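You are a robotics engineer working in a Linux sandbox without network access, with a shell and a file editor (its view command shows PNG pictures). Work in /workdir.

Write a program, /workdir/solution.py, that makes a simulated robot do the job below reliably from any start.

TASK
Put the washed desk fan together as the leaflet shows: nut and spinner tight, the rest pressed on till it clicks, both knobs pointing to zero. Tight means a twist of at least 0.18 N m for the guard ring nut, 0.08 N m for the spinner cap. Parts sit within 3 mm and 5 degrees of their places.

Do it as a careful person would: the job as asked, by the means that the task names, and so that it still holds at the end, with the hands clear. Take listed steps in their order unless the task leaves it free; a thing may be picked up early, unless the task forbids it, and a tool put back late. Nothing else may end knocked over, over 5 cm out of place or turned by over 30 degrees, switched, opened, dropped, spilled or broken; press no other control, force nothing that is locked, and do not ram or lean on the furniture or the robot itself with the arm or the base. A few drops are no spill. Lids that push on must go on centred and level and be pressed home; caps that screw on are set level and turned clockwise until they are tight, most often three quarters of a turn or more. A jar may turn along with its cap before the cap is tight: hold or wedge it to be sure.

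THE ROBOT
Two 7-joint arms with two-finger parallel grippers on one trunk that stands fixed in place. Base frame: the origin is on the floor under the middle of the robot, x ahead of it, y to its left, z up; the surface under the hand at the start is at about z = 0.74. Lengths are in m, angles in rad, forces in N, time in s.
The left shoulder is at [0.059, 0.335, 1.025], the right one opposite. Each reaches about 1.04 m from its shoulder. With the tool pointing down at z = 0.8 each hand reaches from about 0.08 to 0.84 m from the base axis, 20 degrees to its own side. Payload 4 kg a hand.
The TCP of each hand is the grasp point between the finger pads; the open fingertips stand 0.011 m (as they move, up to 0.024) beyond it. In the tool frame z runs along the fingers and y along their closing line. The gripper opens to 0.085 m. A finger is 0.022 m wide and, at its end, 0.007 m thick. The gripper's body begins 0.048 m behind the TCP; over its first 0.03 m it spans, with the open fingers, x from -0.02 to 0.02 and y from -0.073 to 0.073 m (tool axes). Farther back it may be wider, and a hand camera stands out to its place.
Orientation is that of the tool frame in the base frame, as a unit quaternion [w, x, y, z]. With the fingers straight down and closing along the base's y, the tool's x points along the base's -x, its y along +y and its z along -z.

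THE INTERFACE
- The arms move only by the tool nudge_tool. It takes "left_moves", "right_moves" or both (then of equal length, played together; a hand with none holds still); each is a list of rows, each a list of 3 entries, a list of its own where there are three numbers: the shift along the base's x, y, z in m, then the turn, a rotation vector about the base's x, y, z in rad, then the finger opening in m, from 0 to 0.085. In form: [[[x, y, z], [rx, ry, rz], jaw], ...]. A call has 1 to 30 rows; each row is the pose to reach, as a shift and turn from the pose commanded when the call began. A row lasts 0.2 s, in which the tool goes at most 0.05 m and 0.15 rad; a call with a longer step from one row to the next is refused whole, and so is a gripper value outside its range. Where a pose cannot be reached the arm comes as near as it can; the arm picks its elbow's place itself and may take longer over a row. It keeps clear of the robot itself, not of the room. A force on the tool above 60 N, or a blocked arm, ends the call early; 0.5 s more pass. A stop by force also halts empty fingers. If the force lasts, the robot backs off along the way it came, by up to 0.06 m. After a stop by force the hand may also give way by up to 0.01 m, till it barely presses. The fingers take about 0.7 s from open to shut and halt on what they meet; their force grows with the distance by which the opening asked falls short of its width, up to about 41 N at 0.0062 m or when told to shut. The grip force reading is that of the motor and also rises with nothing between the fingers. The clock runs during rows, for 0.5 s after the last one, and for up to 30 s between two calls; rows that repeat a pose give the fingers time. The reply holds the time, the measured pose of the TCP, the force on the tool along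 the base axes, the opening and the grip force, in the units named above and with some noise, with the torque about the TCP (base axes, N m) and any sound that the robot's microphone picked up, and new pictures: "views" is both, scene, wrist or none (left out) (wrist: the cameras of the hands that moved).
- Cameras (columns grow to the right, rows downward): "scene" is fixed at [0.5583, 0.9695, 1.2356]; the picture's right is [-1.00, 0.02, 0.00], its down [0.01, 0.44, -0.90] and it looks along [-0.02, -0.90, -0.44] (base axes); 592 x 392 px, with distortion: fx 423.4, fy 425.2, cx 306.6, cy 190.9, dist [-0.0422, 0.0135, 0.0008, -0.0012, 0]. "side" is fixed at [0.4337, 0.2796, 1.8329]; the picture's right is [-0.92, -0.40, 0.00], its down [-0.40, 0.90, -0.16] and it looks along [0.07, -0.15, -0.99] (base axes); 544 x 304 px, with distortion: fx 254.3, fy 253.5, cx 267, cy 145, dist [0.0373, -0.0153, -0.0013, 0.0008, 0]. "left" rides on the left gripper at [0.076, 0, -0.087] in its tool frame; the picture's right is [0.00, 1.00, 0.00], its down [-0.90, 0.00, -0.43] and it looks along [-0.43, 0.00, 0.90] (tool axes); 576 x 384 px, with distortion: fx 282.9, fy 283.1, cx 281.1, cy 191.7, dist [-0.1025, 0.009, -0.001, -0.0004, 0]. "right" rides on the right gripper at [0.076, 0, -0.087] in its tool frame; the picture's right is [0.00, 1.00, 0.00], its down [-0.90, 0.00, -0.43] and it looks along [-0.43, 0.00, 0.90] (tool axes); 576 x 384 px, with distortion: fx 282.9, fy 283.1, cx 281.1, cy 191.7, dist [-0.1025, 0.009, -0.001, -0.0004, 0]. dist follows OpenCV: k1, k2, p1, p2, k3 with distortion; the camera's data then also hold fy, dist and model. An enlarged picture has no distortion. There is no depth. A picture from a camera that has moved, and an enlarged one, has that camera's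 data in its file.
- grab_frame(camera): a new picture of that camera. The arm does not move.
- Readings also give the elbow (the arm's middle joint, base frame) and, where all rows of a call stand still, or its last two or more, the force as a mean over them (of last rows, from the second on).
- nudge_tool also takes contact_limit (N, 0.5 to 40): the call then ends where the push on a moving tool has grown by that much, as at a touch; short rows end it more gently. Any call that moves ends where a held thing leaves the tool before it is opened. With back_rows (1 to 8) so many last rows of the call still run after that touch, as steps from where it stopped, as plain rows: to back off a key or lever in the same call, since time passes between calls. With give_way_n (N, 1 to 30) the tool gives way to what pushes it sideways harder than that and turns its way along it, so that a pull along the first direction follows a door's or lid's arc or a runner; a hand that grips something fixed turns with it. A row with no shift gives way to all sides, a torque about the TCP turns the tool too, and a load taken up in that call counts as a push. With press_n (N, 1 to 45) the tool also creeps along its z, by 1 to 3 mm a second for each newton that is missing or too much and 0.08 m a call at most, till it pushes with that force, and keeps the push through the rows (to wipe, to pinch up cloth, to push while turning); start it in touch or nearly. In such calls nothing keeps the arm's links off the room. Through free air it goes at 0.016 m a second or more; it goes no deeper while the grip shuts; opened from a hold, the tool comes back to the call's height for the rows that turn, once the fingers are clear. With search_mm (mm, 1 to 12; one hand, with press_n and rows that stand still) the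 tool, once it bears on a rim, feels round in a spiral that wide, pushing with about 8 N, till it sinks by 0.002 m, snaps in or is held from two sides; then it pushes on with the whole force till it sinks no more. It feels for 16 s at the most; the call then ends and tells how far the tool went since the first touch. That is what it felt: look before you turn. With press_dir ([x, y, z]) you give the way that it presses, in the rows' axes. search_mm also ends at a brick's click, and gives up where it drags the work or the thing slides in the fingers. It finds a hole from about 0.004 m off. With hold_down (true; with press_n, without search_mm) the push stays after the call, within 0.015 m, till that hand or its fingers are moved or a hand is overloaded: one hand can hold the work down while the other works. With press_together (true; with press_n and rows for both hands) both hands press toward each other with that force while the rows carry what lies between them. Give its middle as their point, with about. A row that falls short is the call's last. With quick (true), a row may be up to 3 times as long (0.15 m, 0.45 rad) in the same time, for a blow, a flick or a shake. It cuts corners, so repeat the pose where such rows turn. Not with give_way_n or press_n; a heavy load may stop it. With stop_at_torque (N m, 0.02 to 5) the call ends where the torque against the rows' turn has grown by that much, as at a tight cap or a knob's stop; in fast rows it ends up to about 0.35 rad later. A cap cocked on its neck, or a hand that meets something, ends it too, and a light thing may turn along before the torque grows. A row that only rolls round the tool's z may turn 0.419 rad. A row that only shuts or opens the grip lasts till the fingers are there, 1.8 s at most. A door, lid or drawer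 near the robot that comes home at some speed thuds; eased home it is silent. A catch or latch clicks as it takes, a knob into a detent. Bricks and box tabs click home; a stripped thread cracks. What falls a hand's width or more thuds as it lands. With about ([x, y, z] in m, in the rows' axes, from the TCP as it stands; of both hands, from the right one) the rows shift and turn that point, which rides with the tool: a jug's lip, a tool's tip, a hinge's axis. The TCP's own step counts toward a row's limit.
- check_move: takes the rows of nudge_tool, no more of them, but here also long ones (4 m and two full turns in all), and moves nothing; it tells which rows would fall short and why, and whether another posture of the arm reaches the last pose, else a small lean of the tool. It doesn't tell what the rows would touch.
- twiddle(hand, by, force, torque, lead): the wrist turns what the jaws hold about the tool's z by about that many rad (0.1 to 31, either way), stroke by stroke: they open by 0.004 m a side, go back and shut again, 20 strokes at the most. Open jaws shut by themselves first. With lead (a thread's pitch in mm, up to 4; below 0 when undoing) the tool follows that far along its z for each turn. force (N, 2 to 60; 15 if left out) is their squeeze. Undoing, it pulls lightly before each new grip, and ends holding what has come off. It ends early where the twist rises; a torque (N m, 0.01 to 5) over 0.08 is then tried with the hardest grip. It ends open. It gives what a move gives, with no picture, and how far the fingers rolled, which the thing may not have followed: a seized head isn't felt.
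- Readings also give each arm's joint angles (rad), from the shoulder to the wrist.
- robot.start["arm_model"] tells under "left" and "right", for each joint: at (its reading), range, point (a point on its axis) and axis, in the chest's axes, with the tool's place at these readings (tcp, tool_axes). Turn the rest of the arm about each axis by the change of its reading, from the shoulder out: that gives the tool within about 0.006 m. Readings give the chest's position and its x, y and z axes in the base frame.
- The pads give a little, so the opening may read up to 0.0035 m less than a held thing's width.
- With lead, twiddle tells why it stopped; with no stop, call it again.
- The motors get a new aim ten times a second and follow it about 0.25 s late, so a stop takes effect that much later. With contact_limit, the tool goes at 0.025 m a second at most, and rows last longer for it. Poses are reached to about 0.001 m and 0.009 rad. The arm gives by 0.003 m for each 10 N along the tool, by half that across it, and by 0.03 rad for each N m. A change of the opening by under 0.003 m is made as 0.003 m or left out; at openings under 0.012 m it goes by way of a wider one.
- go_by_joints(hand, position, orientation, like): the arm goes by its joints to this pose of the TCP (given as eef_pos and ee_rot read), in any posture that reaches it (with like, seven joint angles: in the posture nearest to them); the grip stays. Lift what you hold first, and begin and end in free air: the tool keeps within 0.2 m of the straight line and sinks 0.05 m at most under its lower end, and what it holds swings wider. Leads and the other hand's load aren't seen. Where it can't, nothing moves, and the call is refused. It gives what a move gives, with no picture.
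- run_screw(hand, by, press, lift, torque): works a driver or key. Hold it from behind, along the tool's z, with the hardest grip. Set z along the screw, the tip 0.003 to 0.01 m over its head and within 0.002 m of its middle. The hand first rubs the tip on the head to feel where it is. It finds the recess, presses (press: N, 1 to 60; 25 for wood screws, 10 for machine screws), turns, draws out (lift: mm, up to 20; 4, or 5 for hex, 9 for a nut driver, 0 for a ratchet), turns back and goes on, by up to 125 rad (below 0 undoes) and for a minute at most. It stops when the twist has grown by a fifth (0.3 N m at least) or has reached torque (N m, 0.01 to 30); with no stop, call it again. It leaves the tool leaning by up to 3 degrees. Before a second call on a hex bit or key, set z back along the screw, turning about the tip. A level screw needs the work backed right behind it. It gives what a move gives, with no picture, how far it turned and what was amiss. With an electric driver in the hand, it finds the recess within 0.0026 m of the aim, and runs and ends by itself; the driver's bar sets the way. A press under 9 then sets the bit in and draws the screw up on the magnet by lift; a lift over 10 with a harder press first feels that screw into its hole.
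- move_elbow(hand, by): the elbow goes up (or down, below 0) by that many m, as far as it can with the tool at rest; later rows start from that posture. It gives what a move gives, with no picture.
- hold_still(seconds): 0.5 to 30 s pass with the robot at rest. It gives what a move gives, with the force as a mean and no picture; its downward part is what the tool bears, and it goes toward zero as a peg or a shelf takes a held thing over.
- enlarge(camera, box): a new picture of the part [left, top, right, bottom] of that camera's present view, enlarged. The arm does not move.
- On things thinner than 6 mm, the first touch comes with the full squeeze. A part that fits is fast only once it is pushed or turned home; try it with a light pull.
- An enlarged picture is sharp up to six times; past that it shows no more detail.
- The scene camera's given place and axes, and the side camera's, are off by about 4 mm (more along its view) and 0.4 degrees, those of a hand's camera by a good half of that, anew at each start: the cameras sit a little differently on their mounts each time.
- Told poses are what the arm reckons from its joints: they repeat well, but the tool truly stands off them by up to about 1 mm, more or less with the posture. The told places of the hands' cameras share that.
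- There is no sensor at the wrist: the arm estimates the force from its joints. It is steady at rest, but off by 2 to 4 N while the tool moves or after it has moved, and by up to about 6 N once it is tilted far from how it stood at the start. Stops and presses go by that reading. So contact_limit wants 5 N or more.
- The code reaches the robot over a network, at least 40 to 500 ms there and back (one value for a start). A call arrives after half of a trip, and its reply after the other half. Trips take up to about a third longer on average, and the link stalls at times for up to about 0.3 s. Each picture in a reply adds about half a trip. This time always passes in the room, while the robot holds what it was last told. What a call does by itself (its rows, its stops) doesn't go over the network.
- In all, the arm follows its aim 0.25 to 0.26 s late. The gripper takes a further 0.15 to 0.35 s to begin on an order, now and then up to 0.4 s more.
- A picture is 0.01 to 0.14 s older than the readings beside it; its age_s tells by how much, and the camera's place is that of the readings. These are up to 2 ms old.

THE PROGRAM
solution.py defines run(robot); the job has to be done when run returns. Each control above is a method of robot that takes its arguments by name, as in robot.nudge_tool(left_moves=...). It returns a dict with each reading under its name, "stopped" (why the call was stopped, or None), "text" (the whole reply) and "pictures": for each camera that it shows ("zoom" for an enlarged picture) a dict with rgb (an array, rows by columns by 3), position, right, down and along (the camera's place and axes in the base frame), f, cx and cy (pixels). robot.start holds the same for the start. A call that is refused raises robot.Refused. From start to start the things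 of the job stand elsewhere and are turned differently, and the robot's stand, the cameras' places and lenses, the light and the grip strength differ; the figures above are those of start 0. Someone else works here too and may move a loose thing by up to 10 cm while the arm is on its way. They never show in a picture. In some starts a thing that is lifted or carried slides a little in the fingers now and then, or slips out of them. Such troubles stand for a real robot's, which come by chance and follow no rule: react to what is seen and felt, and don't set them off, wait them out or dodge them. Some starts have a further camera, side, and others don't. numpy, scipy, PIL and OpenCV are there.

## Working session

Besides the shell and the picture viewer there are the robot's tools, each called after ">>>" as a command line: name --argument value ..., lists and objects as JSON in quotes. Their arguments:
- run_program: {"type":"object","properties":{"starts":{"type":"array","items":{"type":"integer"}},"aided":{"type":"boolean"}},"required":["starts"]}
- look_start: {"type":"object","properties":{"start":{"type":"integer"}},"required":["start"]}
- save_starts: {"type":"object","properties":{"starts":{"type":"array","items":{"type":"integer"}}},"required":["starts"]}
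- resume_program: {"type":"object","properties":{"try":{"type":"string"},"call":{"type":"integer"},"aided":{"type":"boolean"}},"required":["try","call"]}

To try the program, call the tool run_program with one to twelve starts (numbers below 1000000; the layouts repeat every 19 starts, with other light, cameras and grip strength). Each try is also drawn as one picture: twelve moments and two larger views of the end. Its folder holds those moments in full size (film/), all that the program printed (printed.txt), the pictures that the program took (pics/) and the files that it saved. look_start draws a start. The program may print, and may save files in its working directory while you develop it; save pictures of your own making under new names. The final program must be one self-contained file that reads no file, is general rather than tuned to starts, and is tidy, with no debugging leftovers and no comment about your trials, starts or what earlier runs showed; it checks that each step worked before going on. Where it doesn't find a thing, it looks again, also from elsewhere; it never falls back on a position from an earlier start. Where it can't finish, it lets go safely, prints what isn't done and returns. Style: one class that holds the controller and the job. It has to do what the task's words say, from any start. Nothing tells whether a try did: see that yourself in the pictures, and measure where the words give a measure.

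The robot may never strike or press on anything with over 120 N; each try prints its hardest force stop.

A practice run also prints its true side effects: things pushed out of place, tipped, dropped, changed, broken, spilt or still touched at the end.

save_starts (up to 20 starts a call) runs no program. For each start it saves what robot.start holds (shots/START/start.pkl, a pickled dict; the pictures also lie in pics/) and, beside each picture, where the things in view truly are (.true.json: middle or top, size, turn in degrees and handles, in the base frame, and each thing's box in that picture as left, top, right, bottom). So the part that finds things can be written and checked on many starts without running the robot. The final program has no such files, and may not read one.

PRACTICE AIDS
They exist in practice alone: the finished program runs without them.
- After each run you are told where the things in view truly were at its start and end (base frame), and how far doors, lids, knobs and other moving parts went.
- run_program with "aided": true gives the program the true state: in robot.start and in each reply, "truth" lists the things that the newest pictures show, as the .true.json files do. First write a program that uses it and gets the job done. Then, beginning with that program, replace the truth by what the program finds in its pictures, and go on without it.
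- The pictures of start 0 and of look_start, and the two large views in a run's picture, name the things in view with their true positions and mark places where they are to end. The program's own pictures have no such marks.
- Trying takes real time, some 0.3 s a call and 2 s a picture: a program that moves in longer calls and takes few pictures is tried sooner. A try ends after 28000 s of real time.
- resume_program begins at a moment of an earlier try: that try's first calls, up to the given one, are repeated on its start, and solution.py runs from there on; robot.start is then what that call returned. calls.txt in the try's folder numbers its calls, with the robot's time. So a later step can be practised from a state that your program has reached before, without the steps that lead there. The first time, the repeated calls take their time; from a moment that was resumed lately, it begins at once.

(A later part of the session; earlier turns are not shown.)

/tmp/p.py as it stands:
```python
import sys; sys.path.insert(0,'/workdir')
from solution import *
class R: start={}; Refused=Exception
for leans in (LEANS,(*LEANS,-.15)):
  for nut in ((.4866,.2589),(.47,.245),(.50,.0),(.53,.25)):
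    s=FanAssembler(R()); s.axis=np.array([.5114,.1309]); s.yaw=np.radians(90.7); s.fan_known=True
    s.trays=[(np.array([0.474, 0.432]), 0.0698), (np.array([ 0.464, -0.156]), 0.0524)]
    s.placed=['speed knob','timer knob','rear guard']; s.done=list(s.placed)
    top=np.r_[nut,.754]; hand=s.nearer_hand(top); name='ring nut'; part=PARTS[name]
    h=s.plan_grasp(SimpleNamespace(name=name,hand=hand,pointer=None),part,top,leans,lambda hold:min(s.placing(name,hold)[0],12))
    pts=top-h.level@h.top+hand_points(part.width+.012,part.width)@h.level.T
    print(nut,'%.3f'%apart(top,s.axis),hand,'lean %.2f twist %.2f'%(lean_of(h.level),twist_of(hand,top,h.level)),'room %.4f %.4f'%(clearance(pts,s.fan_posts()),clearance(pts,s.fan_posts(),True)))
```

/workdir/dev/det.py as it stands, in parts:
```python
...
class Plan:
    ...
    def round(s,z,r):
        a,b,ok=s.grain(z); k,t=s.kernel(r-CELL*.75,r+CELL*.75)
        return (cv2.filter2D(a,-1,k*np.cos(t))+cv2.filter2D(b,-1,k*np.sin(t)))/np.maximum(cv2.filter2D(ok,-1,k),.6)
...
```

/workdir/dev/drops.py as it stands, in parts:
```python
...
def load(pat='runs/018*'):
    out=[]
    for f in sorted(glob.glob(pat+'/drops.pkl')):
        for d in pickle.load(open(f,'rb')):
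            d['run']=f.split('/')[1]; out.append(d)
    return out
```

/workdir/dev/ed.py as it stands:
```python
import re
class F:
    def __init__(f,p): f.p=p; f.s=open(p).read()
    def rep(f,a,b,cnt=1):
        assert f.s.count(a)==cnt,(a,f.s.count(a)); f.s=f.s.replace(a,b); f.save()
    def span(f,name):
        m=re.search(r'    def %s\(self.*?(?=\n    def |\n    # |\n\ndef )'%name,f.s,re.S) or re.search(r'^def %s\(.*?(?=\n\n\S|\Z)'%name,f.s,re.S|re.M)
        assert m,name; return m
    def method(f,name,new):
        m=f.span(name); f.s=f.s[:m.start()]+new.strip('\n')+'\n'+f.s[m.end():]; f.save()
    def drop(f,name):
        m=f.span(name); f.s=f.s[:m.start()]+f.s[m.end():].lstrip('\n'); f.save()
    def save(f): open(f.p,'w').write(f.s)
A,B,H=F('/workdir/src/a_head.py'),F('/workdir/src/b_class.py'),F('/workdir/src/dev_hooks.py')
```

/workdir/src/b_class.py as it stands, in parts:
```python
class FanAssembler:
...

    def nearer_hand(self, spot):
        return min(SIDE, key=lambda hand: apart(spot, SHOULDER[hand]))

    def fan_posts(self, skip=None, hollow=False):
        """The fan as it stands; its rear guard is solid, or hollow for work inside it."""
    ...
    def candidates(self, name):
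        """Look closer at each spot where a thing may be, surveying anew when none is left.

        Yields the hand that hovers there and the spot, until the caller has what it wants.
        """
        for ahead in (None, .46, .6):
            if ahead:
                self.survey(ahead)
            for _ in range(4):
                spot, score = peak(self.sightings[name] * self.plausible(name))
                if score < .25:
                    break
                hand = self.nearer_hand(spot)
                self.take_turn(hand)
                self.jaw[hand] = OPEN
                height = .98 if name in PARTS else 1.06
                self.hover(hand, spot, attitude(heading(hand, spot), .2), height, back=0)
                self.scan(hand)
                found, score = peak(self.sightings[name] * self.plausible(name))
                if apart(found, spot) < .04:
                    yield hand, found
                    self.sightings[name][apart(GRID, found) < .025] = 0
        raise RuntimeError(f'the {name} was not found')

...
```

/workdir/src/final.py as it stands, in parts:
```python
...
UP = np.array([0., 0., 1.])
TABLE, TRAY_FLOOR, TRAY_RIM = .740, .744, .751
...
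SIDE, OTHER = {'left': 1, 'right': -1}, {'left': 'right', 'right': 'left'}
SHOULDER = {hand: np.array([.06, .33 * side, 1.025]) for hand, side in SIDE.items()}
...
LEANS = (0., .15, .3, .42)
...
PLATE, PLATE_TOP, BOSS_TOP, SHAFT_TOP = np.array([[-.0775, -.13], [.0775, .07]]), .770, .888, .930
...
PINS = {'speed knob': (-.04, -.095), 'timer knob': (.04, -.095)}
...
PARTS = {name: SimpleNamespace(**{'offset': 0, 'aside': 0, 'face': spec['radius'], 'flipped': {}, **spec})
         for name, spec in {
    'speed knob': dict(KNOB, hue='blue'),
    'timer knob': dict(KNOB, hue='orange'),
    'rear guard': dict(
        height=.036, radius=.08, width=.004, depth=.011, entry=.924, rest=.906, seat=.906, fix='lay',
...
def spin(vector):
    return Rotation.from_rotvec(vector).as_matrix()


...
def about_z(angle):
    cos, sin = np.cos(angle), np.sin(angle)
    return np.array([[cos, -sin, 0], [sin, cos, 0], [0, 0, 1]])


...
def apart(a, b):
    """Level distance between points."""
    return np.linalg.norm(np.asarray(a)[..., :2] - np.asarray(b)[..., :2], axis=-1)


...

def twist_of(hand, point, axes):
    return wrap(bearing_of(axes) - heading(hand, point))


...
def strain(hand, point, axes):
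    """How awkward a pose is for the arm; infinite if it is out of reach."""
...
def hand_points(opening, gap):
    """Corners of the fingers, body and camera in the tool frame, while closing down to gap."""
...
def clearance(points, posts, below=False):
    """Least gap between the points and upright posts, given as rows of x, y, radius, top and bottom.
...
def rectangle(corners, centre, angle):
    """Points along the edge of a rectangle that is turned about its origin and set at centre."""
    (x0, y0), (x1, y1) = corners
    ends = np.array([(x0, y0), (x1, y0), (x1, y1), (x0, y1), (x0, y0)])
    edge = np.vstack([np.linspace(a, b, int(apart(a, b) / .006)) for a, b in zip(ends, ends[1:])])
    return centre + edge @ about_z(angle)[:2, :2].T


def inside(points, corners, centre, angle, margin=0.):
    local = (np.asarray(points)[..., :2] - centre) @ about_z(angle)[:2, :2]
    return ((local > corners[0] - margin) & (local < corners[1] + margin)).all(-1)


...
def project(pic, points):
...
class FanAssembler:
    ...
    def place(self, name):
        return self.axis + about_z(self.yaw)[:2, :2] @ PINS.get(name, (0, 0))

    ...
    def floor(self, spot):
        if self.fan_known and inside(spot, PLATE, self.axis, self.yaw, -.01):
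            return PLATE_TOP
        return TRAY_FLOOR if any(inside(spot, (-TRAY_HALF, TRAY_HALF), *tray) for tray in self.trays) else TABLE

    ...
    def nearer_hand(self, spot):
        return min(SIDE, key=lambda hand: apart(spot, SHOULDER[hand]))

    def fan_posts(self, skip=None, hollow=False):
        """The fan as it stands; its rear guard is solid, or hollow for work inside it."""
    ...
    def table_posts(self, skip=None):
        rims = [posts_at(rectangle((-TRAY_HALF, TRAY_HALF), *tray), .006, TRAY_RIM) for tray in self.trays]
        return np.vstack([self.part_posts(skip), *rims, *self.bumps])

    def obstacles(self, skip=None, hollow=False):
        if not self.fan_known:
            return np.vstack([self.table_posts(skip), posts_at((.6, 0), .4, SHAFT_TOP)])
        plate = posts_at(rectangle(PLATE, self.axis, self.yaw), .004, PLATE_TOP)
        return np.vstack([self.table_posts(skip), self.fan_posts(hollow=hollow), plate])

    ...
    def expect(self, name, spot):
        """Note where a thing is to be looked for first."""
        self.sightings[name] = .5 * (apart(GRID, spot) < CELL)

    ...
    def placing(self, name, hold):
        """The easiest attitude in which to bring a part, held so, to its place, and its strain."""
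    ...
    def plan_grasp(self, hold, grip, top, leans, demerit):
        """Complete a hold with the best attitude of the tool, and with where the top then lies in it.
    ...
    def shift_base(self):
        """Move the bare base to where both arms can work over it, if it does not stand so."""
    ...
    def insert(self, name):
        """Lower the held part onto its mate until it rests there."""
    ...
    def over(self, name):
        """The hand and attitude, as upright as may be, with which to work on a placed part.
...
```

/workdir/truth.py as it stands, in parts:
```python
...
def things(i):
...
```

View /tmp/m.png

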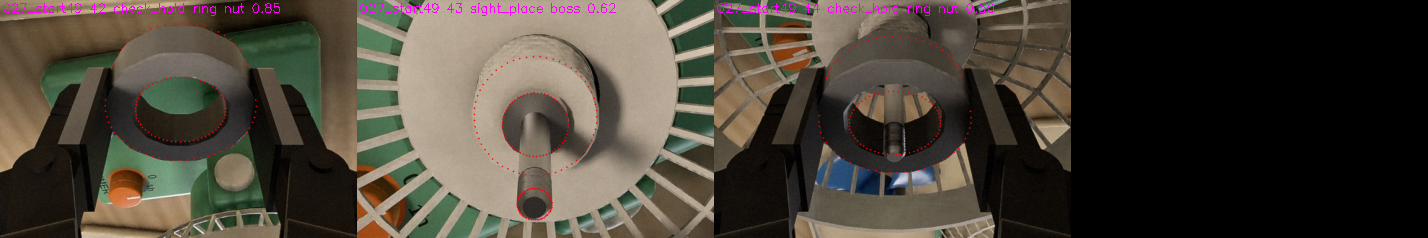

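```bash
cd /workdir && sed -n 292,560p src/a_head.py; sed -n 288,320p src/b_class.py; python3 -m pyflakes src/final.py 2>&1 | head; awk 'length>120' src/final.py | wc -l
```

```text
def fit_outline(pic, outline, centre, span):
    """Fit a level outline near centre; returns its centre and the share of it that lies on edges."""
    scale = pixels_per_metre(pic, centre)
    step = max(.0004, 1 / scale, span / 30)
    steps = np.arange(-span, span + step / 2, step)
    shifts = np.stack(np.meshgrid(steps, steps, [0]), -1).reshape(-1, 3)
    points, normals = contour(pic, outline, centre, 72)
    edges = edge_finder(pic, max(1, .6 * step * scale))(
        project(pic, (centre + points)[:, None] + shifts), normals)
    centre = guess = centre + shifts[np.argmax((edges / (edges + .2)).mean(0))]
    strength = edge_finder(pic, 1.5)

    def misses(middle):
        return ((project(pic, middle + points) - found) * normals).sum(1) / scale

    def residuals(middle):
        return np.r_[1000 * trust * misses(middle), (middle - guess) * [1, 1, 3]]

    for band in (.0012, .0007, .0004, .0003):
        points, normals = contour(pic, outline, centre, 120)
        found, trust = nearest_edges(strength, project(pic, centre + points), normals, max(band * scale, 1.5))
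        centre = least_squares(residuals, centre, loss='cauchy', f_scale=band * 400, x_scale=.001).x
    shown = ((found > 0) & (found < pic['rgb'].shape[1::-1])).all(1)
    hits = shown & (trust > 0) & (abs(misses(centre)) < max(.0003, .8 / scale))
    return centre, hits.mean() / max(shown.mean(), .7)


def rims(pic, shape, centre, frame, count):
    """Points on those circles of a shape that face the camera, and their normals in the picture."""
    out, eye = spokes(count), (pic['position'] - centre) @ frame
    profile = np.array([(0, shape[0][1]), *shape, (0, shape[-1][1])]) / 1000
    (radius, height), (outward, upward) = profile[1:].T, np.diff(profile, axis=0).T
    facing = outward * (eye[2] - height) > upward * ((out @ eye)[:, None] - radius)
    spoke, circle = np.nonzero(facing[:, :-1] | facing[:, 1:])
    points = (out[spoke] * radius[circle, None] + np.outer(height[circle], UP)) @ frame.T
    return points, normals_of(pic, centre + points, np.cross(frame[:, 2], points))


def underside(shape, up):
    """How far a shape reaches below its middle when its top faces this way."""
    radius, height = np.array(shape).T / 1000
    return max(radius * np.hypot(*up[:2]) - height * up[2])


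def rough_poses(pics, shape, centre):
    """The best fitting poses of a shape near centre, from a search over shifts and tilts."""
    radius, height = abs(np.array(shape)).max(0) / 1000
    steps = np.arange(-.036, .0361, .0015)
    shifts = np.stack(np.meshgrid(steps[12:-12], steps[12:-12], steps[abs(steps) < height + .013]), -1)
    shifts = shifts.reshape(-1, 1, 3)
    scales = [pixels_per_metre(pic, centre) for pic in pics]
    finders = [edge_finder(pic, max(1, .0008 * scale)) for pic, scale in zip(pics, scales)]
    cells = [((project(pic, centre + shifts) - project(pic, centre)) / scale - steps[0]) / .0015
             for pic, scale in zip(pics, scales)]
    square, poses, spacing = np.dstack(np.meshgrid(steps, steps)).reshape(-1, 2), [], max(.15, .0036 / radius)
    for tilt in np.linspace(0, np.pi, round(np.pi / spacing) + 1):
        for way in spokes(int(2 * np.pi * np.sin(tilt) / spacing) + 1):
            frame, match = spin(tilt * way), 0
            for pic, scale, strength, cell in zip(pics, scales, finders, cells):
                points, normals = rims(pic, shape, centre, frame, 20)
                edges = strength(project(pic, centre + points)[:, None] + square * scale, normals)
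                match = match + sample(np.float32(edges / (edges + .15)).mean(0).reshape(len(steps), -1), cell)
            match *= centre[2] + shifts[..., 2] - underside(shape, frame[:, 2]) > TABLE - .004
            poses.append((match.max(), centre + shifts[match.argmax(), 0], frame))
    return [pose[1:] for pose in sorted(poses, key=lambda pose: -pose[0])[:4]]


def fit_pose(pics, shape, centre, frame):
    """Refine a shape's pose in several pictures; returns how strong an edge each point has, and the pose."""
    finders, scales = [edge_finder(pic, 1.5) for pic in pics], [pixels_per_metre(pic, centre) for pic in pics]

    def misses(change):
        return np.concatenate([
            ((project(pic, centre + change[:3] + points @ spin(frame[:, :2] @ change[3:]).T) - found)
             * normals).sum(1) / scale for pic, scale, (points, normals), (found, _) in zip(pics, scales, drawn, edges)])

    for band in (.002, .0014, .001, .0007, .0005):
        drawn = [rims(pic, shape, centre, frame, 60) for pic in pics]
        edges = [nearest_edges(strength, project(pic, centre + points), normals, max(band * scale, 1.5))
                 for pic, scale, strength, (points, normals) in zip(pics, scales, finders, drawn)]
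        trust = np.concatenate([trust for _, trust in edges])
        change = least_squares(lambda change: 1000 * trust * misses(change), np.zeros(5), loss='cauchy',
                               f_scale=band * 400, x_scale=[.001, .001, .001, .05, .05]).x
        hits = trust ** 2 * (abs(misses(change)) < .0004 + .8 / min(scales))
        centre, frame = centre + change[:3], spin(frame[:, :2] @ change[3:]) @ frame
    return hits, centre, frame


def edge_share(pic, shape, centre, frame):
    """The share of a shape's rims that lies on the strongest edges near by."""
    scale, (points, normals) = pixels_per_metre(pic, centre), rims(pic, shape, centre, frame, 60)
    offsets = np.linspace(-.003, .003, 61) * scale
    edges = edge_finder(pic, 1.5)(project(pic, centre + points)[:, None] + offsets[:, None] * normals[:, None], normals)
    return np.mean(edges[:, abs(offsets) < .0004 * scale + .8].max(1) > np.maximum(.7 * edges.max(1), .03))


def find_pose(pics, shape, centre):
    """The middle and the top's direction of a shape near centre, and the share of it that lies on edges."""
    fits = [fit_pose(pics, shape, middle, frame * [1, sign, sign])
            for middle, frame in rough_poses(pics, shape, centre) for sign in (1, -1)]
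    par = .7 * max(fit[0].mean() for fit in fits)
    _, middle, frame = max(fits, key=lambda fit: (
        fit[1][2] - underside(shape, fit[2][:, 2]) > TABLE - .006, np.sum(fit[0] - par)))
    return middle, frame[:, 2], np.mean([edge_share(pic, shape, middle, frame) for pic in pics])


def pointer_angle(pic, centre):
    """Direction of the white bar on a knob, or None if it does not show."""
    whiteness = np.log(cv2.GaussianBlur(pic['rgb'].min(-1).astype(np.float32), (0, 0), 1) + 8)
    out, radii = spokes(360), np.linspace(.0045, .0115, 15)
    strips = [sample(whiteness, project(pic, centre + radii[:, None, None] * out + aside * np.cross(UP, out)))
              for aside in (-.0005, .0005, -.0022, .0022)]
    ridge = (np.minimum(*strips[:2]) - np.maximum(*strips[2:])).mean(0)
    if ridge.max() < .08:
        return None
    angle, across = direction(np.maximum(ridge - ridge.max() / 2, 0) @ out), np.linspace(-.0024, .0024, 97)
    along, aside = about_z(angle).T[:2]
    slope = np.gradient(sample(whiteness, project(
        pic, centre + radii[:, None, None] * along + across[:, None] * aside)), axis=1)
    edges = [np.maximum(sign * slope - .4 * (sign * slope).max(1, keepdims=True), 1e-9) for sign in (1, -1)]
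    middle = sum(edge @ across / edge.sum(1) for edge in edges) / 2
    return angle + np.median((middle[7:] - middle[:-7]) / (radii[7] - radii[0]))


# Finding things in wide pictures

def plan_view(pic):
    """A function that lays the picture on the grid at a height: tones against the table's, and a mask."""
    image = cv2.GaussianBlur(tones(pic['rgb']), (0, 0), .7)

    @lru_cache(None)
    def layer(height):
        points = np.dstack([GRID, np.full(GRID.shape[:2], height)])
        pixels, rays = project(pic, points), points - pic['position']
        u, v = np.moveaxis(pixels, -1, 0)
        past_fingers = (v < 226) | ((v < 340) & (abs(u - 283) < 80))
        ahead = rays @ pic['along'] > .55 * np.linalg.norm(rays, axis=-1)
        return sample(image, pixels), np.float32((u > 1) & (u < 574) & (v > 1) & past_fingers & ahead)

    colours, shown = layer(.745)
    ground = colours[(shown > 0) & (GRID[..., 0] > .35) & (GRID[..., 0] < .8)]
    neutral = np.median(ground[ground[:, 2] >= np.percentile(ground[:, 2], 35)], 0)
    return lambda height: (layer(height)[0] - neutral, layer(height)[1])


def annulus(inner, outer):
    """An averaging kernel on the grid, and each of its cells' doubled direction."""
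    cells = np.arange(-int(outer / CELL) - 1, int(outer / CELL) + 2) * CELL
    x, y = np.meshgrid(cells, cells, indexing='ij')
    radius = np.hypot(x, y)
    kernel = ramp(radius, inner - CELL / 2, inner + CELL / 2) * ramp(radius, outer + CELL / 2, outer - CELL / 2)
    return np.float32(kernel / kernel.sum()), np.float32(2 * np.arctan2(y, x))


def grain(view, height):
    """Cosine and sine of the edges' doubled direction on the grid, and where they are known."""
    colours, shown = view(height)
    gx, gy = np.gradient(weighted(colours), axis=(0, 1))
    shown = cv2.erode(shown, np.ones((3, 3)))
    weight = shown / ((gx * gx + gy * gy).sum(-1) + .03 ** 2)
    return (gx * gx - gy * gy).sum(-1) * weight, (2 * gx * gy).sum(-1) * weight, shown


HUES = {
    'blue': lambda b, g, l: ramp(b, .3, .5) * ramp(g, .2, .12),
    'green': lambda b, g, l: ramp(g, .08, .16) * ramp(b, 0, .12),
    'orange': lambda b, g, l: ramp(b, -.22, -.4) * ramp(g + .25 * b, .03, -.03),
    'yellow': lambda b, g, l: ramp(b, -.2, -.35) * ramp(g + .25 * b, 0, .05),
    'plain': lambda b, g, l: (ramp(b, .3, .18) * ramp(b, -.45, -.3) * ramp(abs(g), .12, .07)
                              * ramp(l, -1.5, -1.1)),
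    'vivid': lambda b, g, l: np.max([ramp(b, .4, .55), ramp(b, -.3, -.45), ramp(g, .08, .16)], 0),
    'cool': lambda b, g, l: b,
    'light': lambda b, g, l: l,
}


def ring_mean(view, hue, height, inner, outer, unseen=0.):
    """The mean of a hue over a ring about each cell of the grid."""
    (colours, shown), (kernel, _) = view(height), annulus(inner, outer)
    total = cv2.filter2D(np.float32(HUES[hue](*np.moveaxis(colours, -1, 0))) * shown, -1, kernel)
    share = cv2.filter2D(shown, -1, kernel)
    return np.where(share > .55, total / np.maximum(share, .1), unseen)


def roundness(view, height, radius):
    """How much of a circle about each cell of the grid lies on edges (0 to 1)."""
    cos, sin, shown = grain(view, height)
    kernel, angle = annulus(radius - .75 * CELL, radius + .75 * CELL)
    match = cv2.filter2D(cos, -1, kernel * np.cos(angle)) + cv2.filter2D(sin, -1, kernel * np.sin(angle))
    return ramp(match / np.maximum(cv2.filter2D(shown, -1, kernel), .6), 0, .9)


def likeness(view, name):
    """For each cell of the grid, how much the picture looks like the thing standing there (0 to 1)."""
    mean, circle = partial(ring_mean, view), partial(roundness, view)
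    hue = 'blue' if 'speed' in name else 'orange'
    if 'knob' in name:
        return (mean(hue, .755, 0, .011) * ramp(mean(hue, .755, .021, .028, 1), .2, .05)
                * ramp(mean('green', .755, .019, .026), .7, .3) * circle(.755, .014))
    if 'disc' in name:
        return mean(hue, .77, .005, .014) * mean('green', .77, .019, .026) * circle(.77, .016)
    if name == 'rear guard':
        return (np.sqrt(circle(.78, .079) * (circle(.747, .031) + circle(.747, .014)) / 2)
                * ramp(mean('light', .747, .017, .028) - mean('light', .755, .04, .07), -.1, .1)
                * ramp(mean('vivid', .76, 0, .08), .2, .05))
    if name == 'ring nut':
        return (ramp(mean('cool', .758, .015, .021) - mean('cool', .745, .03, .036, 9), 0, .08)
                * ramp(mean('light', .745, .03, .036) - mean('light', .751, .013, .023), -.2, .05)
                * np.sqrt(circle(.758, .023) * circle(.758, .014))
                * ramp(mean('vivid', .752, 0, .024), .3, .1))
    if name == 'rotor':
        return (ramp(mean('blue', .76, .02, .055), .3, .6) * (1 - mean('blue', .755, .072, .085))
                * (circle(.772, .019) + circle(.772, .003) + circle(.758, .064)) / 2.2)
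    if name == 'spinner':
        return (ramp(mean('cool', .758, 0, .01) - mean('cool', .745, .02, .026, 9), .02, .1)
                * ramp(mean('light', .758, 0, .01) - mean('light', .745, .02, .026), -.2, .05)
                * ramp(mean('vivid', .752, 0, .024), .25, .05) * mean('plain', .745, .02, .026)
                * circle(.755, .014))
    if name == 'front guard':
        return (mean('green', .799, 0, .022) * ramp(mean('green', .785, .034, .06), .6, .25)
                * (circle(.799, .024) + circle(.752, .084)) / 1.8)
    if name == 'hub cover':
        return mean('yellow', .757, 0, .021) * (1 - mean('yellow', .757, .031, .038)) * circle(.757, .024)
    return circle(.905, .08) * ramp(mean('vivid', .77, 0, .07), .1, .3)


def stray_likeness(pics, part):
    """For each level and cell, how much all the pictures look like the part lying there in any way."""
    scores = np.zeros((len(LEVELS), *GRID.shape[:2]))
    counts = np.zeros_like(scores)
    for view in map(plan_view, pics):
        for level, height in enumerate(LEVELS):
            face = ring_mean(view, part.hue, height, .6 * part.face, .8 * part.face, -1)
            scores[level] += np.maximum(face, 0) * roundness(view, height, part.face)
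            counts[level] += face >= 0
    return scores / np.maximum(counts, 2)


def peak(scores):
    """The best spot on the grid and its score."""
    cell = np.unravel_index(scores.argmax(), scores.shape)
    return GRID[cell], scores[cell]


def find_trays(pics):
    """Centre and turn of each rectangle with a tray's size."""
    cos, sin, shown = np.sum([grain(plan_view(pic), TRAY_RIM) for pic in pics], 0)
    cos, sin = cos / np.maximum(shown, 1), sin / np.maximum(shown, 1)
    size, (long, wide) = cos.shape[::-1], np.int_(np.round(TRAY_HALF / CELL))
    best, turns = np.zeros_like(cos), np.zeros_like(cos)
    for angle in np.radians(np.arange(-45, 46)):
        warp = cv2.getRotationMatrix2D((size[0] / 2, size[1] / 2), -np.degrees(angle), 1)
        across = cv2.warpAffine(np.float32(cos * np.cos(2 * angle) + sin * np.sin(2 * angle)), warp, size)
        ends, sides = cv2.blur(across, (115, 3)), cv2.blur(-across, (3, 145))
        edges = [np.roll(ends, long, 0), np.roll(ends, -long, 0), np.roll(sides, wide, 1), np.roll(sides, -wide, 1)]
        match = cv2.warpAffine(np.prod(np.maximum(edges, .02), 0) ** .25, warp, size,
                               flags=cv2.INTER_LINEAR | cv2.WARP_INVERSE_MAP)
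        turns[match > best] = angle
        best = np.maximum(best, match)
    trays = []
    while len(trays) < 2 and best.max() > .45:
        centre, _ = peak(best)
        trays.append((centre, float(turns.flat[best.argmax()])))
        best[apart(GRID, centre) < .25] = 0
    return trays

                self.scan(hand)
                found, score = peak(self.sightings[name] * self.plausible(name))
                if apart(found, spot) < .04:
                    yield hand, found
                    self.sightings[name][apart(GRID, found) < .025] = 0
        raise RuntimeError(f'the {name} was not found')

    def locate(self, name):
        """Find a loose part; returns the hand that saw it, its top and, for a knob, its pointer."""
        part = PARTS[name]
        for hand, spot in self.candidates(name):
            seen = self.measure(hand, part.outline, np.r_[spot, self.floor(spot) + part.height], .012)
            pointer = pointer_angle(seen.pic, seen.top) if seen and name in PINS else 0.
            if seen and pointer is not None:
                return hand, seen.top, pointer

    def see_dials(self, hand, speed):
        """Take the base's place from its dials, as discs or with their knobs on, if both show."""
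        timer, score = peak(self.sightings['timer disc'] * (abs(apart(GRID, speed) - .08) < .008))
        if score < .15:
            return False
        self.set_base(speed, timer)
        self.hover(hand, (speed + timer) / 2, self.axes(hand), 1., back=0)
        dials = []
        for name in PINS:
            outline, height = (SET_KNOB, PARTS[name].seat) if name in self.placed else (DISC, PLATE_TOP)
            dials.append(self.measure(hand, outline, np.r_[self.place(name), height], .012))
        if not all(dials) or abs(apart(dials[0].top, dials[1].top) - .08) > .003:
            return False
        self.set_base(dials[0].top, dials[1].top)
        return True

    def see_head(self, hand, spot):
python3.13: No module named pyflakes
1
```

```bash
cd /workdir && ls dev shots | tr '\n' ' '; cat truth.py | head -40; python3 - <<'E'
import json,glob
for s in range(19):
    T={}
    for k in (s,s+19):
        for f in glob.glob(f'/workdir/shots/{k}/**/*.true.json',recursive=True):
            d=json.load(open(f)); 
            for t in (d['things'] if isinstance(d,dict) else d):
                T[t['name']+('L' if t['centre'][1]>0 else 'R')*('tray' in t['name'])]=t
    print(s,' '.join('%s(%.2f %.2f %d)'%(a,*T[n]['centre'][:2],T[n]['yaw']) for a,n in (('B','desk fan base'),('TL','fan drying trayL'),('TR','fan drying trayR'),('sk','speed knob'),('tk','timer knob'),('nut','guard ring nut'),('leaf','desk fan leaflet')) if n in T))
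E
```

```text
dev: bundle.pkl col.py collect.py det.py drops.py ed.py ev.sh f.sh fit.py holds.py inject.py knobturn.py ld.py plan_test.py poses.py show.py showp.py t1.py t2.py t3.py t4.py t_pose.py t_stray.py x_dropdata.py x_drops.py x_press.py xb.sh  shots: 0 1 10 11 12 13 14 15 16 17 18 2 3 4 5 6 7 8 9 import json,glob,numpy as np
def things(i):
    th={}
    for f in glob.glob(f'/workdir/shots/{i}/pics/*.true.json'):
        for t in json.load(open(f))['things']:
            k=t['name']
            if k=='fan drying tray': k+='L' if t['centre'][1]>0.1 else 'R'
            th[k]=t
    return th
0 B(0.71 0.06 89) TL(0.62 0.39 -91) TR(0.62 -0.20 -94) sk(0.52 0.49 -175) tk(0.53 0.40 -126) nut(0.70 0.30 -143)
1 B(0.54 0.16 -168) TL(0.52 0.43 -90) TR(0.53 -0.13 -86) sk(0.47 0.54 -16) tk(0.42 0.36 -171) nut(0.55 0.33 -89) leaf(0.87 0.24 -91)
2 B(0.72 0.14 -111) TL(0.67 0.43 -88) TR(0.66 -0.17 -90) sk(0.61 0.50 -80) tk(0.61 0.35 -11) nut(0.75 0.33 -60)
3 B(0.67 0.01 103) TL(0.62 0.26 -91) TR(0.62 -0.30 -100) sk(0.49 0.25 87) tk(0.69 0.16 155) nut(0.58 0.19 -91)
4 B(0.60 0.08 -89) TL(0.57 0.39 -88) TR(0.58 -0.20 -92) sk(0.44 0.37 -2) tk(0.55 0.21 87) nut(0.53 0.31 -88)
5 B(0.59 -0.04 -84) TL(0.57 0.28 -90) TR(0.58 -0.28 -90) sk(0.50 0.38 -111) tk(0.67 0.09 91) nut(0.55 0.19 -137) leaf(0.91 0.01 -83)
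6 B(0.59 0.15 100) TL(0.53 0.42 -89) TR(0.52 -0.14 -88) sk(0.41 0.52 -163) tk(0.57 0.31 169) nut(0.48 0.34 -89) leaf(0.86 0.23 -79)
7 B(0.65 -0.00 39) TL(0.57 0.29 -89) TR(0.58 -0.30 -86) sk(0.48 0.40 -151) tk(0.60 0.21 152) nut(0.53 0.22 -89)
8 B(0.54 0.03 -94) TL(0.52 0.33 -90) TR(0.53 -0.23 -93) sk(0.41 0.41 47) tk(0.51 0.28 -85) nut(0.59 0.24 11)
9 B(0.52 -0.08 -73) TL(0.47 0.24 -92) TR(0.47 -0.34 -91) sk(0.39 0.31 -67) tk(0.56 0.15 91) nut(0.47 0.07 50)
10 B(0.60 0.03 91) TL(0.57 0.34 -92) TR(0.57 -0.26 -94) sk(0.52 0.42 -67) tk(0.51 0.25 73) nut(0.53 0.17 178)
11 B(0.59 -0.02 -90) TL(0.53 0.22 -96) TR(0.54 -0.34 -112) sk(0.39 0.25 101) tk(0.51 0.13 139) nut(0.60 0.11 -26)
12 B(0.58 0.07 -108) TL(0.52 0.33 -90) TR(0.52 -0.21 -100) sk(0.42 0.22 -104) tk(0.47 0.25 147) nut(0.64 0.23 -87)
13 B(0.66 -0.02 -90) TL(0.62 0.28 -90) TR(0.62 -0.30 -81) sk(0.51 0.37 -114) tk(0.58 0.18 -111) nut(0.62 0.12 95)
14 B(0.66 0.07 87) TL(0.62 0.39 -92) TR(0.62 -0.19 -100) sk(0.51 0.47 128) tk(0.56 0.22 95) nut(0.55 0.36 95)
15 B(0.71 0.10 170) TL(0.63 0.36 -90) TR(0.63 -0.17 -93) sk(0.56 0.46 -102) tk(0.65 0.25 154) nut(0.53 0.36 26)
16 B(0.54 0.13 91) TL(0.47 0.43 -86) TR(0.46 -0.15 -86) sk(0.34 0.47 -164) tk(0.51 0.34 135) nut(0.49 0.26 -109) leaf(0.83 0.24 -109)
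17 B(0.61 -0.02 -88) TL(0.57 0.30 -92) TR(0.57 -0.31 -96) sk(0.46 0.38 -166) tk(0.63 0.12 -166) nut(0.57 0.20 -89)
18 B(0.70 0.13 -105) TR(0.64 -0.18 -102) sk(0.53 0.46 -65) tk(0.54 0.22 170) nut(0.54 0.40 -98)
```

```bash
cd /workdir && cat > dev/mc.py <<'E'
import sys; sys.path.insert(0,'/workdir'); sys.path.insert(0,'/workdir/src')
from final import *
from truth import things
from multiprocessing import Pool
N={'rear guard': 'rear fan guard', 'ring nut': 'guard ring nut', 'rotor': 'fan rotor', 'spinner': 'spinner cap', 'front guard': 'front fan guard'}
class R: start={}; Refused=Exception
class Stop(Exception): pass
class S(FanAssembler):
    def take_turn(s,h): s.axis=sys._getframe(1).f_locals['goal']; raise Stop
def one(seed):
    rng=np.random.default_rng(seed); L=seed%18; T=things(L)
    if 'fan drying trayL' not in T or any(N.get(n,n) not in T for n in PARTS): return []
    d=np.array([rng.uniform(.46,.68)-T['fan drying trayL']['centre'][0], rng.uniform(-.03,.03)])
    s=S(R()); s.yaw=rng.uniform(-np.pi,np.pi) if seed%2 else rng.choice([-1,1])*np.pi/2+rng.normal(0,.2)
    s.axis=np.array(T['desk fan base']['centre'][:2])+d+[rng.uniform(-.02,.02),0]+about_z(s.yaw)[:2,:2]@[0,.03]; s.fan_known=True
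    s.trays=[(np.array(T['fan drying tray'+k]['centre'][:2])+d,np.radians(T['fan drying tray'+k]['yaw']+90)) for k in 'LR']
    P={n:np.array(T[N.get(n,n)]['centre'][:2])+d for n in PARTS}
    for n in PARTS: s.expect(n,P[n])
    e=rectangle(PLATE,s.axis,s.yaw)
    if clearance(np.c_[e,np.full(len(e),.6)],s.table_posts())<0 or any(inside(p,PLATE,s.axis,s.yaw) for p in P.values()): return []
    a0=s.axis.copy()
    try: s.shift_base()
    except Stop: pass
    out=['ok']
    tag='seed %d L%d axis %s moved %.2f yaw %d'%(seed,L,np.round(s.axis,2),apart(a0,s.axis),np.degrees(s.yaw))
    if apart(a0,s.axis)>.12: out.append(tag+' FARMOVE')
    for name,part in PARTS.items():
        top=np.r_[P[name],s.floor(P[name])+part.height]; hand=s.nearer_hand(top); p=rng.uniform(-np.pi,np.pi)
        try:
            h=s.plan_grasp(SimpleNamespace(name=name,hand=hand,pointer=p),part,top,(*LEANS,-.15),lambda hold:min(s.placing(name,hold)[0],12))
            pts=top-h.level@h.top+hand_points(part.width+.012,part.width)@h.level.T
            posts=s.obstacles(name); room=clearance(pts+.003*UP,posts[posts[:,3]!=TRAY_RIM],True)
            if s.placing(name,h)[0]==np.inf: out.append(tag+' NOPLACE '+name)
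            if room<0: out.append(tag+' TIGHT %s %.4f r %.3f'%(name,room,apart(top,s.axis)))
        except RuntimeError as e: out.append(tag+' NOGRASP %s %s'%(name,np.round(top,2)))
        s.placed.append(name); s.sightings[name][:]=0
        if part.fix!='lay':
            hand,axes=s.over(name); t=np.r_[s.place(name),part.seat]
            if strain(hand,t+.035*UP,axes)==np.inf: out.append(tag+' NOOVER '+name)
            if name in PINS:
                c=clearance(t+.01*UP+hand_points(part.width+.012,part.width)@axes.T,s.fan_posts(name))
                if c<.012: out.append(tag+' OVERTIGHT %s %.3f'%(name,c))
        s.done.append(name)
    return out
if __name__=='__main__':
    with Pool(4) as p: r=sum(p.map(one,range(int(sys.argv[1]))),[])
    print(r.count('ok'),'layouts'); print('\n'.join(x for x in r if x!='ok'))
E
nproc; time OMP_NUM_THREADS=1 python3 dev/mc.py 500
```

```text
2multiprocessing.pool.RemoteTraceback: 
"""
Traceback (most recent call last):
  File "/workdir/dev/mc.py", line 38, in one
    hand,axes=s.over(name); t=np.r_[s.place(name),part.seat]
              ~~~~~~^^^^^^
  File "/workdir/src/final.py", line 1310, in over
    options.append((cost + 2 * (apart(self.tcp(hand), top) > .2), hand, axes))
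                                      ~~~~~~~~^^^^^^
  File "/workdir/src/final.py", line 583, in tcp
    return np.array(self.readings[hand + '_eef_pos'])
                    ~~~~~~~~~~~~~^^^^^^^^^^^^^^^^^^^
KeyError: 'left_eef_pos'
"""

The above exception was the direct cause of the following exception:

Traceback (most recent call last):
  File "/workdir/dev/mc.py", line 46, in <module>
    with Pool(4) as p: r=sum(p.map(one,range(int(sys.argv[1]))),[])
                             ~~~~~^^^^^^^^^^^^^^^^^^^^^^^^^^^^^
KeyError: 'left_eef_pos'

real	0m1.797s
user	0m2.741s
sys	0m0.298s
```

```bash
cd /workdir && sed -i "s/class R: start={}/class R: start={'left_eef_pos':[.4,.45,1],'right_eef_pos':[.4,-.45,1]}/; s/Pool(4)/Pool(2)/" dev/mc.py && time OMP_NUM_THREADS=1 timeout 550 python3 dev/mc.py 400
```

```text
350 layouts
seed 9 L9 axis [ 0.65 -0.07] moved 0.04 yaw 37 NOPLACE speed knob
seed 9 L9 axis [ 0.65 -0.07] moved 0.04 yaw 37 NOPLACE timer knob
seed 42 L6 axis [0.59 0.09] moved 0.13 yaw -79 FARMOVE
seed 51 L15 axis [0.63 0.05] moved 0.15 yaw -88 FARMOVE
seed 67 L13 axis [ 0.54 -0.02] moved 0.04 yaw 5 TIGHT ring nut -0.0025 r 0.115
seed 72 L0 axis [0.62 0.03] moved 0.15 yaw -109 FARMOVE
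seed 82 L10 axis [0.59 0.08] moved 0.09 yaw 78 TIGHT ring nut -0.0004 r 0.120
seed 93 L3 axis [0.6  0.02] moved 0.13 yaw -14 FARMOVE
seed 96 L6 axis [0.59 0.11] moved 0.13 yaw -110 FARMOVE
seed 99 L9 axis [ 0.53 -0.03] moved 0.10 yaw 4 TIGHT ring nut -0.0063 r 0.118
seed 106 L16 axis [0.64 0.09] moved 0.15 yaw -57 FARMOVE
seed 108 L0 axis [0.63 0.04] moved 0.13 yaw -103 FARMOVE
seed 110 L2 axis [0.62 0.05] moved 0.15 yaw -90 FARMOVE
seed 114 L6 axis [0.6  0.07] moved 0.13 yaw -79 FARMOVE
seed 117 L9 axis [ 0.65 -0.07] moved 0.02 yaw 37 NOPLACE speed knob
seed 117 L9 axis [ 0.65 -0.07] moved 0.02 yaw 37 NOPLACE timer knob
seed 124 L16 axis [0.56 0.12] moved 0.12 yaw 76 FARMOVE
seed 133 L7 axis [0.65 0.05] moved 0.12 yaw -50 FARMOVE
seed 174 L12 axis [0.62 0.06] moved 0.12 yaw -92 FARMOVE
seed 189 L9 axis [ 0.53 -0.05] moved 0.10 yaw -14 TIGHT ring nut -0.0076 r 0.108
seed 193 L13 axis [ 0.53 -0.01] moved 0.03 yaw 73 TIGHT ring nut -0.0031 r 0.121
seed 196 L16 axis [0.61 0.08] moved 0.14 yaw -98 FARMOVE
seed 201 L3 axis [0.59 0.04] moved 0.14 yaw -4 FARMOVE
seed 216 L0 axis [0.63 0.07] moved 0.16 yaw -78 FARMOVE
seed 234 L0 axis [0.62 0.06] moved 0.14 yaw -83 FARMOVE
seed 247 L13 axis [0.64 0.01] moved 0.01 yaw 35 NOPLACE timer knob
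seed 247 L13 axis [0.64 0.01] moved 0.01 yaw 35 TIGHT ring nut -0.0043 r 0.120
seed 249 L15 axis [0.59 0.1 ] moved 0.13 yaw 157 FARMOVE
seed 268 L16 axis [0.63 0.09] moved 0.16 yaw -100 FARMOVE
seed 317 L11 axis [ 0.6  -0.07] moved 0.13 yaw 174 FARMOVE
seed 318 L12 axis [0.64 0.08] moved 0.12 yaw -77 FARMOVE
seed 321 L15 axis [0.55 0.13] moved 0.15 yaw -5 FARMOVE
seed 330 L6 axis [0.58 0.1 ] moved 0.16 yaw 93 FARMOVE
seed 336 L12 axis [0.62 0.04] moved 0.13 yaw -85 FARMOVE
seed 340 L16 axis [0.6  0.08] moved 0.17 yaw -84 FARMOVE
seed 353 L11 axis [ 0.53 -0.02] moved 0.14 yaw 85 FARMOVE
seed 360 L0 axis [0.59 0.09] moved 0.13 yaw 89 FARMOVE
seed 375 L15 axis [0.57 0.13] moved 0.17 yaw 0 FARMOVE
seed 391 L13 axis [0.5  0.04] moved 0.00 yaw 17 TIGHT ring nut -0.0076 r 0.112
real	1m54.527s
user	3m29.775s
sys	0m6.581s
```

View /workdir/runs/027_start41/film.png

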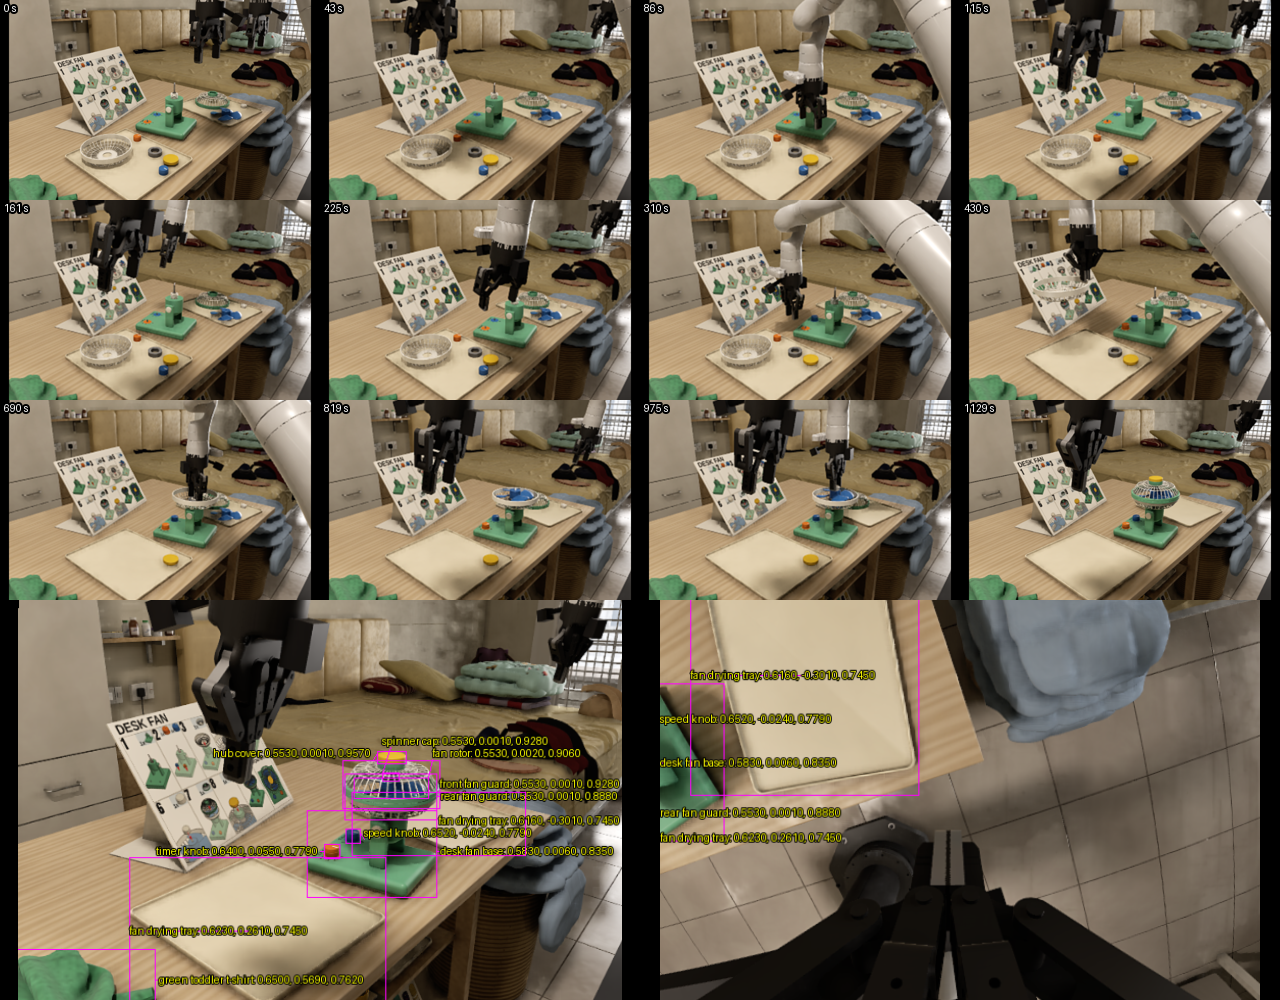

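```bash
cd /workdir && cat dev/xb.sh dev/x_drops.py | head -90; awk 'length>120 {print FILENAME": "FNR": "$0}' src/a_head.py src/b_class.py; python3 - <<'E'
import ast,re
s=open('/workdir/src/final.py').read(); t=ast.parse(s)
names=set()
for n in ast.walk(t):
    if isinstance(n,ast.FunctionDef): names.add(n.name); names|={a.arg for a in n.args.args}
    if isinstance(n,ast.Name) and isinstance(n.ctx,ast.Store): names.add(n.id)
    if isinstance(n,ast.Attribute) and isinstance(n.ctx,ast.Store): names.add(n.attr)
print([n for n in names if len(re.findall(r'\b%s\b'%n,s))<2])
for f in ast.walk(t):
    if isinstance(f,ast.FunctionDef):
        st={n.id for n in ast.walk(f) if isinstance(n,ast.Name) and isinstance(n.ctx,ast.Store)}|{a.arg for a in f.args.args}
        ld={n.id for n in ast.walk(f) if isinstance(n,ast.Name) and isinstance(n.ctx,ast.Load)}
        if st-ld-{'_'}: print(f.name,st-ld-{'_'})
E
```

```text
#!/bin/bash
cd /workdir; echo "$1" > /tmp/p.py; cat dev/inject.py dev/x_drops.py /tmp/p.py > /tmp/xx.py; ./build.sh x /tmp/xx.py
def run(robot):
    s = _CUR[0] = Dev(robot); rng = _rng(robot); seen = set(); t0 = _time.process_time(); fit0, screw0, pick0 = s.fit, s.screw, s.pick
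    def screw(name):
        if name in SCREW: screw0(name)
    def pick(name):
        pick0(name)
        if name in PINS and rng.random() < P_TURN:
            e = rng.choice([-1, 1]) * rng.uniform(.07, .2); _log(s, 'INJECT pointer', e); s.hold.pointer += e; s.hold.pointers = [s.hold.pointer] * 4
    def fit(name):
        s.drop = None
        if name not in seen:
            seen.add(name); u = rng.random()
            if u < P_DROP.get(name, P_DROP['*']): s.drop = _plan(s, rng, name)
            elif rng.random() < P_FLIP.get(name, 0):
                hand, top, _ = s.locate(name); _log(s, 'INJECT flip', name)
                flipped = PARTS[name].flipped; PARTS[name].flipped = {}
                try: s.fetch(name, top - PARTS[name].height / 2 * UP, -UP)
                finally: PARTS[name].flipped = flipped
                raise RuntimeError('flipped ' + name)
        return fit0(name)
    s.fit, s.screw, s.pick = fit, screw, pick
    try: s.run()
    except BaseException: _LOG.append(_tb.format_exc()); print(_tb.format_exc()[-500:])
    finally:
        _log(s, 'cpu %.0f' % (_time.process_time() - t0)); open('log.txt', 'w').write('\n'.join(_LOG) + '\n'); _pk.dump(_REC, open('rec.pkl', 'wb'))
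src/a_head.py: 367:              * normals).sum(1) / scale for pic, scale, (points, normals), (found, _) in zip(pics, scales, drawn, edges)])
['__init__']
nearer_hand {'self'}
```

```bash
cd /workdir && python3 - <<'E'
import sys; sys.path.insert(0,'dev')
from ed import *
A.rep("""        return np.concatenate([
            ((project(pic, centre + change[:3] + points @ spin(frame[:, :2] @ change[3:]).T) - found)
             * normals).sum(1) / scale for pic, scale, (points, normals), (found, _) in zip(pics, scales, drawn, edges)])
""","""        middle, turn = centre + change[:3], spin(frame[:, :2] @ change[3:])
        return np.concatenate([((project(pic, middle + points @ turn.T) - found) * normals).sum(1) / scale
                               for pic, scale, (points, normals), (found, _) in zip(pics, scales, drawn, edges)])
""")
B.rep("""    def nearer_hand(self, spot):
        return min(SIDE, key=lambda hand: apart(spot, SHOULDER[hand]))

""","")
B.s=B.s.replace('self.nearer_hand','nearer_hand'); B.save()
A.rep("""def twist_of(hand""","""def nearer_hand(point):
    return min(SIDE, key=lambda hand: apart(point, SHOULDER[hand]))


def twist_of(hand""")
E
sed -i 's/s\.nearer_hand/nearer_hand/g' dev/*.py; dev/xb.sh "SCREW=('ring nut','spinner'); P_TURN=.3; P_DROP={'*':.4}; P_FLIP={}"
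```

```text
1594 solution.py
```

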